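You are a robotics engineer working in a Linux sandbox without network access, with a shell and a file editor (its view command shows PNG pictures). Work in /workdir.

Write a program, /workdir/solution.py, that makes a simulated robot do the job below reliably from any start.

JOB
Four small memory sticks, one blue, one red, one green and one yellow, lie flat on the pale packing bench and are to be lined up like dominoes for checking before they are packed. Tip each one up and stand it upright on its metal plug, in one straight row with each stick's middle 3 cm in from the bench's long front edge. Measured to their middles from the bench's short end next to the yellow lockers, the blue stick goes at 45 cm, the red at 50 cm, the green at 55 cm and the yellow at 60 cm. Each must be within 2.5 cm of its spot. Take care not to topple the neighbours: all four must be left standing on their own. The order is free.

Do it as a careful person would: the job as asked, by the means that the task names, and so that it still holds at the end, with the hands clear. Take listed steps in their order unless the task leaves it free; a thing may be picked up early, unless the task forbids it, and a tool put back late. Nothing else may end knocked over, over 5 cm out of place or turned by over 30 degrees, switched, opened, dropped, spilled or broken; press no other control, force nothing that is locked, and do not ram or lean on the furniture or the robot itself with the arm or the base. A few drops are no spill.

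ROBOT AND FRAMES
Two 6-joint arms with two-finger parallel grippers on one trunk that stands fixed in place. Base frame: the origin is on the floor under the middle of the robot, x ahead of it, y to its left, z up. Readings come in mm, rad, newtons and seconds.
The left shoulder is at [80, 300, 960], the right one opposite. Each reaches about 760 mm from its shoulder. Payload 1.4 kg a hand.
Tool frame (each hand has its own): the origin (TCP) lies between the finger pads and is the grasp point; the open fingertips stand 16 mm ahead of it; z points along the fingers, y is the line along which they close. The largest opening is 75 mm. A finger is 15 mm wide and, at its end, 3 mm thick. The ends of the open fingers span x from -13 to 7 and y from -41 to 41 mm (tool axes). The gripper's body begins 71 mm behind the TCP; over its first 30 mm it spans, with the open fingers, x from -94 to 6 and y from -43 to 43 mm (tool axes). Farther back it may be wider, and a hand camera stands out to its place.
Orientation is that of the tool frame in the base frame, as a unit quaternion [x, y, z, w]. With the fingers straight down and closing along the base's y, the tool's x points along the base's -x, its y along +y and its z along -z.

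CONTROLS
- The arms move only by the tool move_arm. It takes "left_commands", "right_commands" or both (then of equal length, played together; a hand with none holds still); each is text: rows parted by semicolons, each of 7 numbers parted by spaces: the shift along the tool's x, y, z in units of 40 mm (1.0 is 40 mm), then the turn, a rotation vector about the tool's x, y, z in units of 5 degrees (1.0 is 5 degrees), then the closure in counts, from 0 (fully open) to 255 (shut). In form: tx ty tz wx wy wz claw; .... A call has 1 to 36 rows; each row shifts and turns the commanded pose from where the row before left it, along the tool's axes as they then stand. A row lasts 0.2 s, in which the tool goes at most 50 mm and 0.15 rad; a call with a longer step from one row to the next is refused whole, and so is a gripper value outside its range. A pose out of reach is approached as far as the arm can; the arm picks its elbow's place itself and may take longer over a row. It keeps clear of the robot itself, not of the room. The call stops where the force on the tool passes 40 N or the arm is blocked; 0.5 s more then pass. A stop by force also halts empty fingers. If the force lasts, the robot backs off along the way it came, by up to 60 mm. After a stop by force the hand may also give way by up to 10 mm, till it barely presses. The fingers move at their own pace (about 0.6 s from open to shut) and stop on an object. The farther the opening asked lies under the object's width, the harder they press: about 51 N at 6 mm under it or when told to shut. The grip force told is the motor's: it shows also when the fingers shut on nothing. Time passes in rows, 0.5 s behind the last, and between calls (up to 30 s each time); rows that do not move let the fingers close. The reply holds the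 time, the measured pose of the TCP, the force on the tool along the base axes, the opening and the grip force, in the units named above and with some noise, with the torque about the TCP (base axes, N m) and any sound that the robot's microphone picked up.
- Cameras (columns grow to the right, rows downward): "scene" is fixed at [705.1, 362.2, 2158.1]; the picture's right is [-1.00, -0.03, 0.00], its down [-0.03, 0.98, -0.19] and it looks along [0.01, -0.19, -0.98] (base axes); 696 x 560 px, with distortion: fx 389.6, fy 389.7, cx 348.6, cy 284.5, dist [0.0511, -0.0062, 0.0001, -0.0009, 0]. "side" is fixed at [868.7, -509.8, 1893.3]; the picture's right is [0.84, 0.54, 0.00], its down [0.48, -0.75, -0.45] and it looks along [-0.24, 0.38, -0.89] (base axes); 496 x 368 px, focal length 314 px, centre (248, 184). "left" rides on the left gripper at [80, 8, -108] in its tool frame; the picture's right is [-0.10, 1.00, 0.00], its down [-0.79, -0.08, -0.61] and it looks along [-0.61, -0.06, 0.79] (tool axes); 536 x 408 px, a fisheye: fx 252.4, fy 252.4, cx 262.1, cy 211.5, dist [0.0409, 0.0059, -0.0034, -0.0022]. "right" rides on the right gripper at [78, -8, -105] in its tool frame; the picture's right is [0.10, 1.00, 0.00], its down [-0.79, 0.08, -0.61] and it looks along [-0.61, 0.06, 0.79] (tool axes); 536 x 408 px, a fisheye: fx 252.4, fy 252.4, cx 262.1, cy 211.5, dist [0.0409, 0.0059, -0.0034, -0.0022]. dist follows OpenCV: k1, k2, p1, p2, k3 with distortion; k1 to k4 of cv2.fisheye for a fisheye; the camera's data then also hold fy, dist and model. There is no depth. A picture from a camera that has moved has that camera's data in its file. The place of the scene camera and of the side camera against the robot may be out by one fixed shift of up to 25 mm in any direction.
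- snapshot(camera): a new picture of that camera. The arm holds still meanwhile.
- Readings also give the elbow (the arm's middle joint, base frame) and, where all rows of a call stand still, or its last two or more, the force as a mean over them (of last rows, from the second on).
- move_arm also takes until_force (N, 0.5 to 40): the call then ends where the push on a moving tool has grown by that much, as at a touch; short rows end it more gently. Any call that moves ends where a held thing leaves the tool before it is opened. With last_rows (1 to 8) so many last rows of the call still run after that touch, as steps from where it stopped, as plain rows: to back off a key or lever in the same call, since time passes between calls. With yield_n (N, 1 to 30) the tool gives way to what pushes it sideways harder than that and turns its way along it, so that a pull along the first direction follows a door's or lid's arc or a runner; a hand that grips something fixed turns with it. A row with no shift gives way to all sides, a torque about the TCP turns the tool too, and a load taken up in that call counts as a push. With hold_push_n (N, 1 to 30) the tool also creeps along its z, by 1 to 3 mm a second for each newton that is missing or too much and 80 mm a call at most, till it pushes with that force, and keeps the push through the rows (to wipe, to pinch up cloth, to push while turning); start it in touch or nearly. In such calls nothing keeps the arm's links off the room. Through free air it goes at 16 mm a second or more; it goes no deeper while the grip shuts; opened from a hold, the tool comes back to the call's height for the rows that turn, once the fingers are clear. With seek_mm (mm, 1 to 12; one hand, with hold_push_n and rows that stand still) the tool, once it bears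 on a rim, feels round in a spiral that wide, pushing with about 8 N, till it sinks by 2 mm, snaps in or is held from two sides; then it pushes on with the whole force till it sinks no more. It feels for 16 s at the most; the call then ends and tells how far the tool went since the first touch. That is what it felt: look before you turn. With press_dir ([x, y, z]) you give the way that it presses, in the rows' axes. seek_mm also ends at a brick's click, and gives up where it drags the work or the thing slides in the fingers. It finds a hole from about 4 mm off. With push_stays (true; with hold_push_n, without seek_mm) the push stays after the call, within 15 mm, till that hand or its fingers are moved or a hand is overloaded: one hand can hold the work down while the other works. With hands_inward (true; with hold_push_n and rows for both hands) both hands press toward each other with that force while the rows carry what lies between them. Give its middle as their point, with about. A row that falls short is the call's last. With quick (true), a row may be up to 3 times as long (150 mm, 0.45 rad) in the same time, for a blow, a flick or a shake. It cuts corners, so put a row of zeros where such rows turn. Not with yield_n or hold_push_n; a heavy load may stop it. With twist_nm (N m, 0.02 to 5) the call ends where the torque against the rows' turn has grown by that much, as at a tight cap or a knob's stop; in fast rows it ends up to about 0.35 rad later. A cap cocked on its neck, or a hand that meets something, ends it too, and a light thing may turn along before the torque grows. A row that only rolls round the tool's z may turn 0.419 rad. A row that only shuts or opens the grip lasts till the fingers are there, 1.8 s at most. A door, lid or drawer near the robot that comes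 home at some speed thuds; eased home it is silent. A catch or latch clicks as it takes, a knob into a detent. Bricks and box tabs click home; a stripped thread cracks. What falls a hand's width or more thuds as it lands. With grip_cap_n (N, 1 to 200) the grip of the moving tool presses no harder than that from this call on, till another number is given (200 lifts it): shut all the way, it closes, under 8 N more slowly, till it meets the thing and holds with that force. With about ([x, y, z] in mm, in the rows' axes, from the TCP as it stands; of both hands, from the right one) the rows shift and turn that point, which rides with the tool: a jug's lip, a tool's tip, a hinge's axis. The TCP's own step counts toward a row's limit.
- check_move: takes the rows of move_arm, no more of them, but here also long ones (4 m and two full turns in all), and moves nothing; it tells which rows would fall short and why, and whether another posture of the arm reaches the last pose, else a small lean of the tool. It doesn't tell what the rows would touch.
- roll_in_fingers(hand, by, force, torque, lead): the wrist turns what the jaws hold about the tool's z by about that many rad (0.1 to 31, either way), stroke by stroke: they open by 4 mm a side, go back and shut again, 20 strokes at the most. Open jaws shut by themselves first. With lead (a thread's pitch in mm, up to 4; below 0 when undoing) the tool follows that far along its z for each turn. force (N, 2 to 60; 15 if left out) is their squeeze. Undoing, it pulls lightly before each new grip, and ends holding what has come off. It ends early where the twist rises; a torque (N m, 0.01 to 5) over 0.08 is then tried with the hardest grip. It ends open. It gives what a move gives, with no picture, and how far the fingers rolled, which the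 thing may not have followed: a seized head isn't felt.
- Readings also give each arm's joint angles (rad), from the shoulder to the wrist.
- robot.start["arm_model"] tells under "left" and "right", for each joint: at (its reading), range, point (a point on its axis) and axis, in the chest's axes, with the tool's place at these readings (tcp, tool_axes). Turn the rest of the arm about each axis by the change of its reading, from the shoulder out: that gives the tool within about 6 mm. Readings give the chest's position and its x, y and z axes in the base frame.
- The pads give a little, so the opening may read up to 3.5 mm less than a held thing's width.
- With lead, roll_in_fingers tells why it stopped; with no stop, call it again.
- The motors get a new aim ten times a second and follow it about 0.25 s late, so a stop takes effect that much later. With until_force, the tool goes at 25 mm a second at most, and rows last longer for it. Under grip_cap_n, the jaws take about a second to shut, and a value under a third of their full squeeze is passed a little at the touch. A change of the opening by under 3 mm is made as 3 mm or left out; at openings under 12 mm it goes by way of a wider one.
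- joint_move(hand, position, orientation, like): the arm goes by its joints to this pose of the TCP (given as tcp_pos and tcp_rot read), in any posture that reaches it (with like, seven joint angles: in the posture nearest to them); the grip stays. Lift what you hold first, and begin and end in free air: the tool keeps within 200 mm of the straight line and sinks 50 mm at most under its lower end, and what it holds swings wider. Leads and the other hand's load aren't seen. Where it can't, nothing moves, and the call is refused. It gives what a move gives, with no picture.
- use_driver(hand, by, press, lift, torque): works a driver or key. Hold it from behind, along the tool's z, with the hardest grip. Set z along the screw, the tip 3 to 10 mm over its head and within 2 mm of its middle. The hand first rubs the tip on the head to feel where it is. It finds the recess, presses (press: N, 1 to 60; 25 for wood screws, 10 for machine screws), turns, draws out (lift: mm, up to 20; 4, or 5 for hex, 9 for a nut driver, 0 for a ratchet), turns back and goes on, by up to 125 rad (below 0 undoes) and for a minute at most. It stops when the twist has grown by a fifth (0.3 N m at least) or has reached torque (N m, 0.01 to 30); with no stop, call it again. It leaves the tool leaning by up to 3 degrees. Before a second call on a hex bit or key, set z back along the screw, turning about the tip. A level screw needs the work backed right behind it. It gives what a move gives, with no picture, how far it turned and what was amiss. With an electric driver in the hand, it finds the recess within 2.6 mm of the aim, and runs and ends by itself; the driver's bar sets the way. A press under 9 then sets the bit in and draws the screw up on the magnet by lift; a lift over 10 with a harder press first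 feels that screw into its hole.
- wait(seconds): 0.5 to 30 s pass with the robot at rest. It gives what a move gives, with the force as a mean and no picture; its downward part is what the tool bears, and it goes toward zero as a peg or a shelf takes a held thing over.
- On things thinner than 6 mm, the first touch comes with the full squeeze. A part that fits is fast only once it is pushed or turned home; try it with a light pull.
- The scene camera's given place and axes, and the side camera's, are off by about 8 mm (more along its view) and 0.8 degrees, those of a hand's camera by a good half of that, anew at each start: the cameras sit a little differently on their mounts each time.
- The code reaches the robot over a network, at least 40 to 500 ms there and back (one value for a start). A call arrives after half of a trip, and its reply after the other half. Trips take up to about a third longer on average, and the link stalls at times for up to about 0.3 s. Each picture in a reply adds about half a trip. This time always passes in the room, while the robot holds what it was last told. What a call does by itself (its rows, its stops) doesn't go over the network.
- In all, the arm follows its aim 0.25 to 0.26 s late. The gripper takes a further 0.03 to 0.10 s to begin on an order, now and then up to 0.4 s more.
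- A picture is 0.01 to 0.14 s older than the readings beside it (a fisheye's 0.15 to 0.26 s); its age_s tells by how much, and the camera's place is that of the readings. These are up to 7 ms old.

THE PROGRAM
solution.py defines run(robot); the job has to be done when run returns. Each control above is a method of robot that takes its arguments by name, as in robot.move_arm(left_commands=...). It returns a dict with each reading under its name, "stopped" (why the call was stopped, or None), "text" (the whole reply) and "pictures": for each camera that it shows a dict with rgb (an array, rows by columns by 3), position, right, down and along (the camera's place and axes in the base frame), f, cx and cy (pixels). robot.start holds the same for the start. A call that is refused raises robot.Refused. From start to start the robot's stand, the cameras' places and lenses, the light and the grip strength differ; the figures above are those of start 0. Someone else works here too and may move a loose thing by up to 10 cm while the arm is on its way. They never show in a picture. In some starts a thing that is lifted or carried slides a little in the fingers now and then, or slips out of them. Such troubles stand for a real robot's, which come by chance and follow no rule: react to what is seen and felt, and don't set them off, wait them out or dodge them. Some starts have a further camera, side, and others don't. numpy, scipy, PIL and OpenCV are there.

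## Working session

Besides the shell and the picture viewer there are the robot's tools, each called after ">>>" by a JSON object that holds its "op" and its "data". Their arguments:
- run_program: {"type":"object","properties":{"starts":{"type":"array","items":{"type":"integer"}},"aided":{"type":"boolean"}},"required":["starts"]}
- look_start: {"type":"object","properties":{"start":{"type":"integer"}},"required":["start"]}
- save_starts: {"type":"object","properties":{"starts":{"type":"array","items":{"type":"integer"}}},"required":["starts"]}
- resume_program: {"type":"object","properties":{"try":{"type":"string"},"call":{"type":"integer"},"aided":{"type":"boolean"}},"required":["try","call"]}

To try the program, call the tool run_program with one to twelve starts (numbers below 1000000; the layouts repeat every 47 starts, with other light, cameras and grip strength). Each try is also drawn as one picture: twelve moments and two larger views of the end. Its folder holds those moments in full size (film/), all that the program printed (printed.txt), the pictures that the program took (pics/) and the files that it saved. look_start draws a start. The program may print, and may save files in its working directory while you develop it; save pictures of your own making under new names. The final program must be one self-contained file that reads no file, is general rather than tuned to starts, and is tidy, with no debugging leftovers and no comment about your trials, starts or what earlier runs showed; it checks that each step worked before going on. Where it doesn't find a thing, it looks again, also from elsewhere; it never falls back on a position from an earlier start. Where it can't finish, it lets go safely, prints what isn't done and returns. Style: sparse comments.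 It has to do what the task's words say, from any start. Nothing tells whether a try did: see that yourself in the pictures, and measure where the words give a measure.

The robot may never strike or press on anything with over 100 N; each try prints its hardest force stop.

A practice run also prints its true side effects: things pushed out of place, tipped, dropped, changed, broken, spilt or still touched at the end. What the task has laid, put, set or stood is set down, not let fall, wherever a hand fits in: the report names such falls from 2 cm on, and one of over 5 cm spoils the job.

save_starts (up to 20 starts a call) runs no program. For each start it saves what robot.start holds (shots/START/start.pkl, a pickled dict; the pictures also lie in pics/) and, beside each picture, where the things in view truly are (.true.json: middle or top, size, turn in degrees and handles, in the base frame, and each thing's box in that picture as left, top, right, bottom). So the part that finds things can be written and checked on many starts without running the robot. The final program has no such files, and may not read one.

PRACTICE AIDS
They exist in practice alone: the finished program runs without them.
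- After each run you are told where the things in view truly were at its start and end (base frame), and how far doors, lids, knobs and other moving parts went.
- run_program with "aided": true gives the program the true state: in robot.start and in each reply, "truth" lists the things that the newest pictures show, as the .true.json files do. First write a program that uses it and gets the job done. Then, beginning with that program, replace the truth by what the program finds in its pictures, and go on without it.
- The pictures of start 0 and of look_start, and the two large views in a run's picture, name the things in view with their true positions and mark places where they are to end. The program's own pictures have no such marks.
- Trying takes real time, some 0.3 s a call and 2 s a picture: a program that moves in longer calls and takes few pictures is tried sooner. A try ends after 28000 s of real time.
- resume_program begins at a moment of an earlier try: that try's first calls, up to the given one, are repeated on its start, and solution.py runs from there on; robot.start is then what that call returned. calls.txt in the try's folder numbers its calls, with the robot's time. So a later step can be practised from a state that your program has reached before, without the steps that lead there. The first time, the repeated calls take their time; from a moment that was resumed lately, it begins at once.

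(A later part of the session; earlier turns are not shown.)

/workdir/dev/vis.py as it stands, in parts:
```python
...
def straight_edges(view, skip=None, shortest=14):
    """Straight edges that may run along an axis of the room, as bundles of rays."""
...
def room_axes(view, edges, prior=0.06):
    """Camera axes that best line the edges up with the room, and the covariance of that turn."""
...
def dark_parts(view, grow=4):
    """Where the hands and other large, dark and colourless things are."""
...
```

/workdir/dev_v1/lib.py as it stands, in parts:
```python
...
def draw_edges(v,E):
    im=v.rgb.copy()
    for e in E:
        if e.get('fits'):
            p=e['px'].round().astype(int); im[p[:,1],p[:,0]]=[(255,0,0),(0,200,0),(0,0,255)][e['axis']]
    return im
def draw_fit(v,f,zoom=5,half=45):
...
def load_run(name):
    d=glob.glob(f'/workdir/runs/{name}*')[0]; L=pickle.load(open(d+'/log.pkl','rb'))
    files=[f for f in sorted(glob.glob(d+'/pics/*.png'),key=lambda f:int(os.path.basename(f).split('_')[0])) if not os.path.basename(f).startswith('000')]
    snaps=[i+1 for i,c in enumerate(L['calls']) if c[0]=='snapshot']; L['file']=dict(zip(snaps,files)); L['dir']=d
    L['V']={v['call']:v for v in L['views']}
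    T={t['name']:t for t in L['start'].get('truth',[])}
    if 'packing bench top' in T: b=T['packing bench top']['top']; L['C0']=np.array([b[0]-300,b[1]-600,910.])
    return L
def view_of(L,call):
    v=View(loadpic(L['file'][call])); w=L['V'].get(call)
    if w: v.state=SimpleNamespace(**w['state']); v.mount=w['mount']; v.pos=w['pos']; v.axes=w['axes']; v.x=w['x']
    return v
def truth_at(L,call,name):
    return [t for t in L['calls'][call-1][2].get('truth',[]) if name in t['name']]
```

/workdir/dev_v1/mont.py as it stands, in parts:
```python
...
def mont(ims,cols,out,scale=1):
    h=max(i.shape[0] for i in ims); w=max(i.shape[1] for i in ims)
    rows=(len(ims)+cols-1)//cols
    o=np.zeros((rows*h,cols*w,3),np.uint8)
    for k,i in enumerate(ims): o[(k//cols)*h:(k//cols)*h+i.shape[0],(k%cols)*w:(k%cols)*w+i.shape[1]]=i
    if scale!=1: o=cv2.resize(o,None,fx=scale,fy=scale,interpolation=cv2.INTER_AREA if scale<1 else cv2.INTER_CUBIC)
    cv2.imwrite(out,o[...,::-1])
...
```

```bash
cd /workdir; awk '$1>=150 && $1<=181' runs/011_start2/notes.txt | grep -v "moving" | cut -c1-150 | sed 's/array//g'; cd dev; python - <<'EOF'
from lib import *
L=load_run('011_start2')
for c in range(150,181):
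    t=truth_at(L,c,'red')
    if t: print(c,L['calls'][c-1][0],{k:v for k,v in t[0].items() if k not in('name','box')})
EOF
```

```text
150    left go [ 65.8 327.6  49.5] miss [-0.4  0.9 -0.4] [0.1 0.1 0.3] tries 0
151   look left rims [True, True] moved [ 0. -0. -0.]
151   red near: (([5.8, 6.6, 2.4]), ([ 0.3, -1. , -0.1]), 61, 0.66)
151   grasp off [-0.1 -2.9 31.5]
153    left go [ 70.2 301.2  40.5] miss [-0.3  2.   0.2] [0.2 0.1 0. ] tries 1
154   look left rims [True, True] moved [ 0.1  0.  -0. ]
154   red near: (([-2. , -5.6,  0.1]), ([-1.7,  1.8, -0.1]), 99, 0.88)
154   grasp off [ 2.  -1.2 -3.6]
156    left go [ 67.8 304.4  42.8] miss [0.3 0.5 0.4] [-0.1  0.1  0.1] tries 1
157   look left rims [True, True] moved [-0.  0. -0.]
157   red near: (([-0.5, -0.2, -0.4]), ([-0.3, -0.6, -0.1]), 103, 0.94)
157   grasp off [0.1 0.6 0.1]
158   width 8.2 held [ 9.9  0.  12.9]
160    right go [ 19.9 235.1  65.5] miss [ 1.  -0.1 -0.5] [-0.  -0.1 -0.2] tries -1
160 == ['red', 'blue']
161   look left rims [True, False] moved [0. 0. 0.]
161   red near: (([ 0.7, -1.3,  0.6]), ([ 1.9, -0.6,  1.3]), 80, 0.84)
161   held [-16.7  -1.9  -0.3] width 8.2
161   travel right way 0 needed 15
162    right go [ 30.7 190.1 108.2] miss [ 0.7  0.1 -1.8] [ 0.  -0.2 -0.1] tries -1
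162   travel left way 3 needed 14
163    left go [ 42.1 500.2  63.2] miss [-1.  -0.1 -1.5] [-0.1  0.2  0. ] tries -1
163   travel right way 0 needed 15
164    right go [ 23.1 371.  120.2] miss [3.1 1.  0.2] [ 0.2 -0.4 -0.2] tries -1
165   look left rims [True, False] moved [-0. -0. -0.]
165   red near: (([ 1.3,  1.4, -0.7]), ([-0.6,  0.1,  0.2]), 88, 0.95)
165   held [-18.   -3.2   0.3] width 8.0
166   look right rims [True, False] moved [ 0.1 -0.  -0. ]
166   red near: (([-14.5,  -5.8,  37.7]), ([ -0.1,   0. , -12.9]), 33, 0.56)
167    left go [ 22.6 499.7  56.4] miss [-0.3 -0.1 -0.4] [-0.2  0.4  0.2] tries 0
168   look left rims [True, False] moved [-0.  -0.1 -0.1]
168   red near: (([-0. , -0. ,  0.1]), ([0.9, 1.6, 0.7]), 81, 0.89)
168   held [-16.9  -6.9  -0.1] width 8.0
168   tilt [ 1.4 -0.1 -0.9] at [ 29.8 499.6   7.3]
169    left go [ 22.1 500.1  51.8] miss [-0.7  0.7 -2.3] [0.1 0.4 0.1] tries -1
169    down [ 28.9 500.3  34.8] behind -2.3 [-0.7  0.   1. ]
170    left go [ 22.2 500.3  51.9] miss [-0.6  0.9 -0.2] [0.1 0.4 0.1] tries -1
170    down [ 29.  500.5  34.9] behind -0.2 [ 0.4 -0.5  1.2]
171    left go [ 22.5 499.8  49.8] miss [-0.3  0.4 -0.3] [0.1 0.1 0.1] tries -1
171    down [ 29.4 500.   32.9] behind -0.3 [-1.4  0.6  1.9]
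172    left go [ 23.6 499.7  47.8] miss [ 0.8  0.3 -0.3] [ 0.  -0.   0.2] tries -1
172    down [ 30.6 499.9  30.9] behind -0.3 [-1.9  1.4  1.6]
173    left go [ 23.6 499.3  48. ] miss [ 0.8 -0.1  1.9] [-0.1 -0.   0.1] tries -1
173    down [ 30.6 499.5  31.1] behind 1.9 [ 1.2 -0.1  0.7]
174    left go [ 24.4 498.4  47.6] miss [ 1.6 -1.   3.5] [-0.3 -0.7  0.1] tries -1
174    down [ 31.5 498.5  30.8] behind 3.5 [-4.8  4.2  1.7]
175    left go [ 25.7 500.1  47.3] miss [2.9 0.7 5.2] [-0.5 -0.9  0.1] tries -1
175    down [ 32.9 500.2  30.5] behind 5.2 [-2.7  0.1  1.1]
176    left go [ 25.9 500.3  47.7] miss [0.2 0.2 1.4] [ 0.  -0.2  0.2] tries -1
177   look left rims [True, False] moved [ 0.1 -0.1 -0.1]
177   red near: (([-0.5, -0.3,  0.1]), ([ 0.1, -0.2,  0.5]), 82, 0.91)
177   held [-16.5  -6.5  -0.2] width 8.0
177   tilt [ 0.8 -1.6 -0.8] at [ 33.  500.3  -0.6]
177   tilt [ 0.8 -1.6 -0.8] at [ 33.  500.3  -0.6]
178 TEXT heard: thud
179 TEXT heard: thud
179    left go [-26.1 499.2  77. ] miss [0.9 0.4 1.3] [-0.1 -0.2  0.1] tries -1
180   look left rims [True, False] moved [-0.1  0.1 -0.1]
180   red near: None
180 TROUBLE the red stick did not stay standing
150 move_arm {'centre': [538.0, -68.0, 942.0], 'size': [18.0, 9.0, 52.0], 'yaw': 139.0, 'tilt': 62, 'foot_top_z': [925.0, 959.0]}
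151 snapshot {'centre': [538.0, -68.0, 942.0], 'size': [18.0, 9.0, 52.0], 'yaw': 139.0, 'tilt': 62, 'foot_top_z': [925.0, 959.0]}
152 move_arm {'centre': [538.0, -68.0, 942.0], 'size': [18.0, 9.0, 52.0], 'yaw': 139.0, 'tilt': 62, 'foot_top_z': [925.0, 959.0]}
153 move_arm {'centre': [538.0, -69.0, 942.0], 'size': [18.0, 9.0, 52.0], 'yaw': 139.0, 'tilt': 62, 'foot_top_z': [925.0, 959.0]}
154 snapshot {'centre': [538.0, -69.0, 942.0], 'size': [18.0, 9.0, 52.0], 'yaw': 139.0, 'tilt': 62, 'foot_top_z': [925.0, 959.0]}
155 move_arm {'centre': [538.0, -69.0, 941.0], 'size': [18.0, 9.0, 52.0], 'yaw': 139.0, 'tilt': 63, 'foot_top_z': [924.0, 958.0]}
156 move_arm {'centre': [537.0, -69.0, 941.0], 'size': [18.0, 9.0, 52.0], 'yaw': 139.0, 'tilt': 63, 'foot_top_z': [924.0, 958.0]}
157 snapshot {'centre': [537.0, -69.0, 941.0], 'size': [18.0, 9.0, 52.0], 'yaw': 139.0, 'tilt': 63, 'foot_top_z': [924.0, 958.0]}
158 move_arm {'centre': [538.0, -69.0, 941.0], 'size': [18.0, 9.0, 52.0], 'yaw': 139.0, 'tilt': 62, 'foot_top_z': [924.0, 958.0]}
159 move_arm {'centre': [538.0, -69.0, 941.0], 'size': [18.0, 9.0, 52.0], 'yaw': 139.0, 'tilt': 62, 'foot_top_z': [924.0, 958.0]}
160 move_arm {'centre': [538.0, -69.0, 941.0], 'size': [18.0, 9.0, 52.0], 'yaw': 139.0, 'tilt': 62, 'foot_top_z': [924.0, 958.0]}
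161 snapshot {'centre': [538.0, -69.0, 941.0], 'size': [18.0, 9.0, 52.0], 'yaw': 139.0, 'tilt': 62, 'foot_top_z': [924.0, 958.0]}
162 move_arm {'centre': [538.0, -69.0, 941.0], 'size': [18.0, 9.0, 52.0], 'yaw': 139.0, 'tilt': 62, 'foot_top_z': [924.0, 959.0]}
163 move_arm {'centre': [523.0, 140.0, 951.0], 'size': [18.0, 9.0, 52.0], 'yaw': -179.0, 'tilt': 1, 'foot_top_z': [925.0, 977.0]}
164 move_arm {'centre': [523.0, 140.0, 950.0], 'size': [18.0, 9.0, 52.0], 'yaw': -179.0, 'tilt': 1, 'foot_top_z': [924.0, 977.0]}
165 snapshot {'centre': [523.0, 140.0, 950.0], 'size': [18.0, 9.0, 52.0], 'yaw': -179.0, 'tilt': 1, 'foot_top_z': [924.0, 977.0]}
166 snapshot {'centre': [523.0, 140.0, 950.0], 'size': [18.0, 9.0, 52.0], 'yaw': -179.0, 'tilt': 1, 'foot_top_z': [924.0, 977.0]}
167 move_arm {'centre': [509.0, 139.0, 944.0], 'size': [18.0, 9.0, 52.0], 'yaw': -179.0, 'tilt': 12, 'foot_top_z': [917.0, 972.0]}
168 snapshot {'centre': [509.0, 139.0, 944.0], 'size': [18.0, 9.0, 52.0], 'yaw': -179.0, 'tilt': 12, 'foot_top_z': [917.0, 972.0]}
169 move_arm {'centre': [507.0, 140.0, 940.0], 'size': [18.0, 9.0, 52.0], 'yaw': -179.0, 'tilt': 12, 'foot_top_z': [913.0, 968.0]}
170 move_arm {'centre': [507.0, 140.0, 940.0], 'size': [18.0, 9.0, 52.0], 'yaw': -179.0, 'tilt': 12, 'foot_top_z': [913.0, 968.0]}
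171 move_arm {'centre': [508.0, 140.0, 939.0], 'size': [18.0, 9.0, 52.0], 'yaw': -179.0, 'tilt': 12, 'foot_top_z': [911.0, 966.0]}
172 move_arm {'centre': [509.0, 139.0, 937.0], 'size': [18.0, 9.0, 52.0], 'yaw': -179.0, 'tilt': 12, 'foot_top_z': [909.0, 964.0]}
173 move_arm {'centre': [509.0, 139.0, 937.0], 'size': [18.0, 9.0, 52.0], 'yaw': -179.0, 'tilt': 12, 'foot_top_z': [909.0, 964.0]}
174 move_arm {'centre': [511.0, 138.0, 937.0], 'size': [18.0, 9.0, 52.0], 'yaw': -179.0, 'tilt': 13, 'foot_top_z': [909.0, 964.0]}
175 move_arm {'centre': [511.0, 138.0, 937.0], 'size': [18.0, 9.0, 52.0], 'yaw': -179.0, 'tilt': 13, 'foot_top_z': [909.0, 964.0]}
176 move_arm {'centre': [511.0, 138.0, 937.0], 'size': [18.0, 9.0, 52.0], 'yaw': -179.0, 'tilt': 13, 'foot_top_z': [909.0, 964.0]}
177 snapshot {'centre': [511.0, 138.0, 937.0], 'size': [18.0, 9.0, 52.0], 'yaw': -179.0, 'tilt': 13, 'foot_top_z': [909.0, 964.0]}
178 move_arm {'centre': [376.0, 166.0, 150.0], 'size': [18.0, 9.0, 52.0], 'yaw': -141.0, 'tilt': 54, 'foot_top_z': [127.0, 173.0]}
179 move_arm {'centre': [499.0, 273.0, 4.0], 'size': [18.0, 9.0, 52.0], 'yaw': -49.0, 'tilt': 90, 'foot_top_z': [0.0, 9.0]}
180 snapshot {'centre': [499.0, 273.0, 4.0], 'size': [18.0, 9.0, 52.0], 'yaw': -49.0, 'tilt': 90, 'foot_top_z': [0.0, 9.0]}
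```

```bash
cd /workdir; awk '$1>=26' runs/011_start1/notes.txt | grep -v "moving\|travel" | head -24 | cut -c1-150 | sed 's/array//g'; head -34 runs/011_start4/notes.txt | grep -v "travel" | cut -c1-150;  cd dev; python - <<'EOF'
from lib import *
ims=[]
L=load_run('011_start2')
for f in L['fits']:
    if f['call'] in (166,151): v=view_of(L,f['call']); v.pos,v.axes=f['pos'],f['cam']; ims.append(draw_fit(v,f,3,60))
L=load_run('011_start1')
for f in [f for f in L['fits'] if f['call']>30][:3]:
    v=view_of(L,f['call']); v.pos,v.axes=f['pos'],f['cam']; ims.append(draw_fit(v,f,3,60))
L=load_run('011_start4')
for c in (5,7):
    v=view_of(L,c); E=straight_edges(v,dark_parts(v)); room_axes(v,E); ims.append(draw_edges(v,E)[:360,:360])
mont(ims,4,'../m1.png')
EOF
```

```text
27   look right rims [True, True] moved [-0.7  0.6 -0.1]
27   yellow lies [ 60.4 253.9   4.8] yaw 200.3
27   grasp off [-28.3   0.4 -42.1]
30    right go [ 45.3 248.4  33. ] miss [0.5 0.2 1. ] [ 0.1 -0.3 -0.1] tries 2
31   look right rims [True, True] moved [-1.9  0.9 -0.6]
31   yellow lies [ 61.7 254.1   5.8] yaw 199.8
31   grasp off [ -2.3   1.7 -13.1]
32    right go [ 44.5 248.8  18.6] miss [-1.7  0.2 -0.4] [0.  0.3 0.1] tries 0
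33   look right rims [True, True] moved [-1.1  0.4 -0.2]
33   yellow lies [ 60.4 253.7   5.3] yaw 199.7
33   grasp off [-0.9  1.3  0.2]
34   width 16.8 held [-8.  -0.  20.2]
35    right go [ 39.1 247.5  26.2] miss [ -5.5  -1.1 -13.2] [-0.8  2.5  0.1] tries -1
35 == ['yellow', 'green', 'red', 'blue']
35   meeting [ 60 330  38] [-0.6 -0.6 -0.5] ease 12.4
39    right go [ 45.3 313.7  40. ] miss [-0.8  0.2 -1.1] [-0.   0.1  0.2] tries 2
42   look right rims [True, False] moved [-0.7 -0.1 -0. ]
43    left go [ 58.9 387.6  64.4] miss [ 0.6  0.8 -1. ] [-0. -0. -0.] tries -1
46   look left rims [True, False] moved [-1.1 -0.3 -1.7]
46   yellow near: (([ -5.4, -40.5,  -7.6]), ([  0.2, -17.3,  -0. ]), 35, 0.32)
46 TROUBLE the left hand does not see the yellow stick
49    left go [ 50.8 428.9  79.6] miss [ 0.1 -0.6 -1.5] [ 0.2 -0.1 -0.1] tries -1
49 == ['yellow', 'green', 'red', 'blue']
49   meeting [ 60 330  38] [-0.6 -0.6 -0.5] ease 12.4
1    right go [ 395.7 -302.6 1071.4] miss [-1.6  0.3  1.4] [ 0.2 -0.3  0.2] tries -1
2    left go [ 395.6  300.6 1068.8] miss [-1.5  0.1 -1.2] [0.1 0.2 0.1] tries -1
3    right go [ 424.9 -243.2 1070.9] miss [-0.8 -0.6 -0.5] [ 0.1  0.7 -0.1] tries -1
5   yellow lies [585.9 -98.7   5.7] yaw 199.4
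5   green lies [ 583.8 -148.5    7.1] yaw 199.8
5   red lies [ 588.9 -196.5    3.8] yaw 200.1
5   blue lies [ 590.  -246.     3.2] yaw 200.1
5   yellow lies [ 56.6 169.3   5.7] yaw 199.4
5   green lies [ 54.5 119.6   7.1] yaw 199.8
5   red lies [59.6 71.6  3.8] yaw 200.1
5   blue lies [60.7 22.   3.2] yaw 200.1
6    right go [ 29.7 169.3  94.1] miss [-0.3 -0.7 -0.9] [-0.2  0.1 -0.3] tries -1
7   look right rims [True, False] moved [-0.3  0.2 -0.2]
7   yellow lies [ 58.8 173.9   4.9] yaw 199.7
7   green lies [ 59.6 124.3   4.3] yaw 199.9
7   red lies [59.  74.6  4.7] yaw 199.9
7   blue lies [58.9 25.1  4.6] yaw 199.8
8    right go [-18.7  80.  111.2] miss [1.3 0.  1.2] [ 0.  -0.3 -0.2] tries -1
9    left go [ -2.1 560.3 158.2] miss [-2.1  0.3 -1.8] [ 0.   0.6 -0.1] tries -1
11   look left rims [True, False] moved [-2.4 -0.  -1.4]
12    left go [  9.8 349.6 129.4] miss [-0.2 -0.4 -0.6] [0.2 0.1 0.4] tries -1
13    moving [-0.1  1.  -0.1]
15   look left rims [True, False] moved [-2.1 -0.6  2.8]
15   yellow lies [ 62.  158.2   3.8] yaw 199.3
15   green lies [ 60.5 109.9   5. ] yaw 198.0
15   red lies [59.7 60.   5.5] yaw 196.6
16    left go [ 29.8 520.5  67.7] miss [-0.2  0.5 -2.2] [0.2 0.2 0.1] tries -1
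17   look left rims [True, False] moved [-1.6  0.9 -1. ]
17 == ['yellow', 'green', 'red', 'blue']
```

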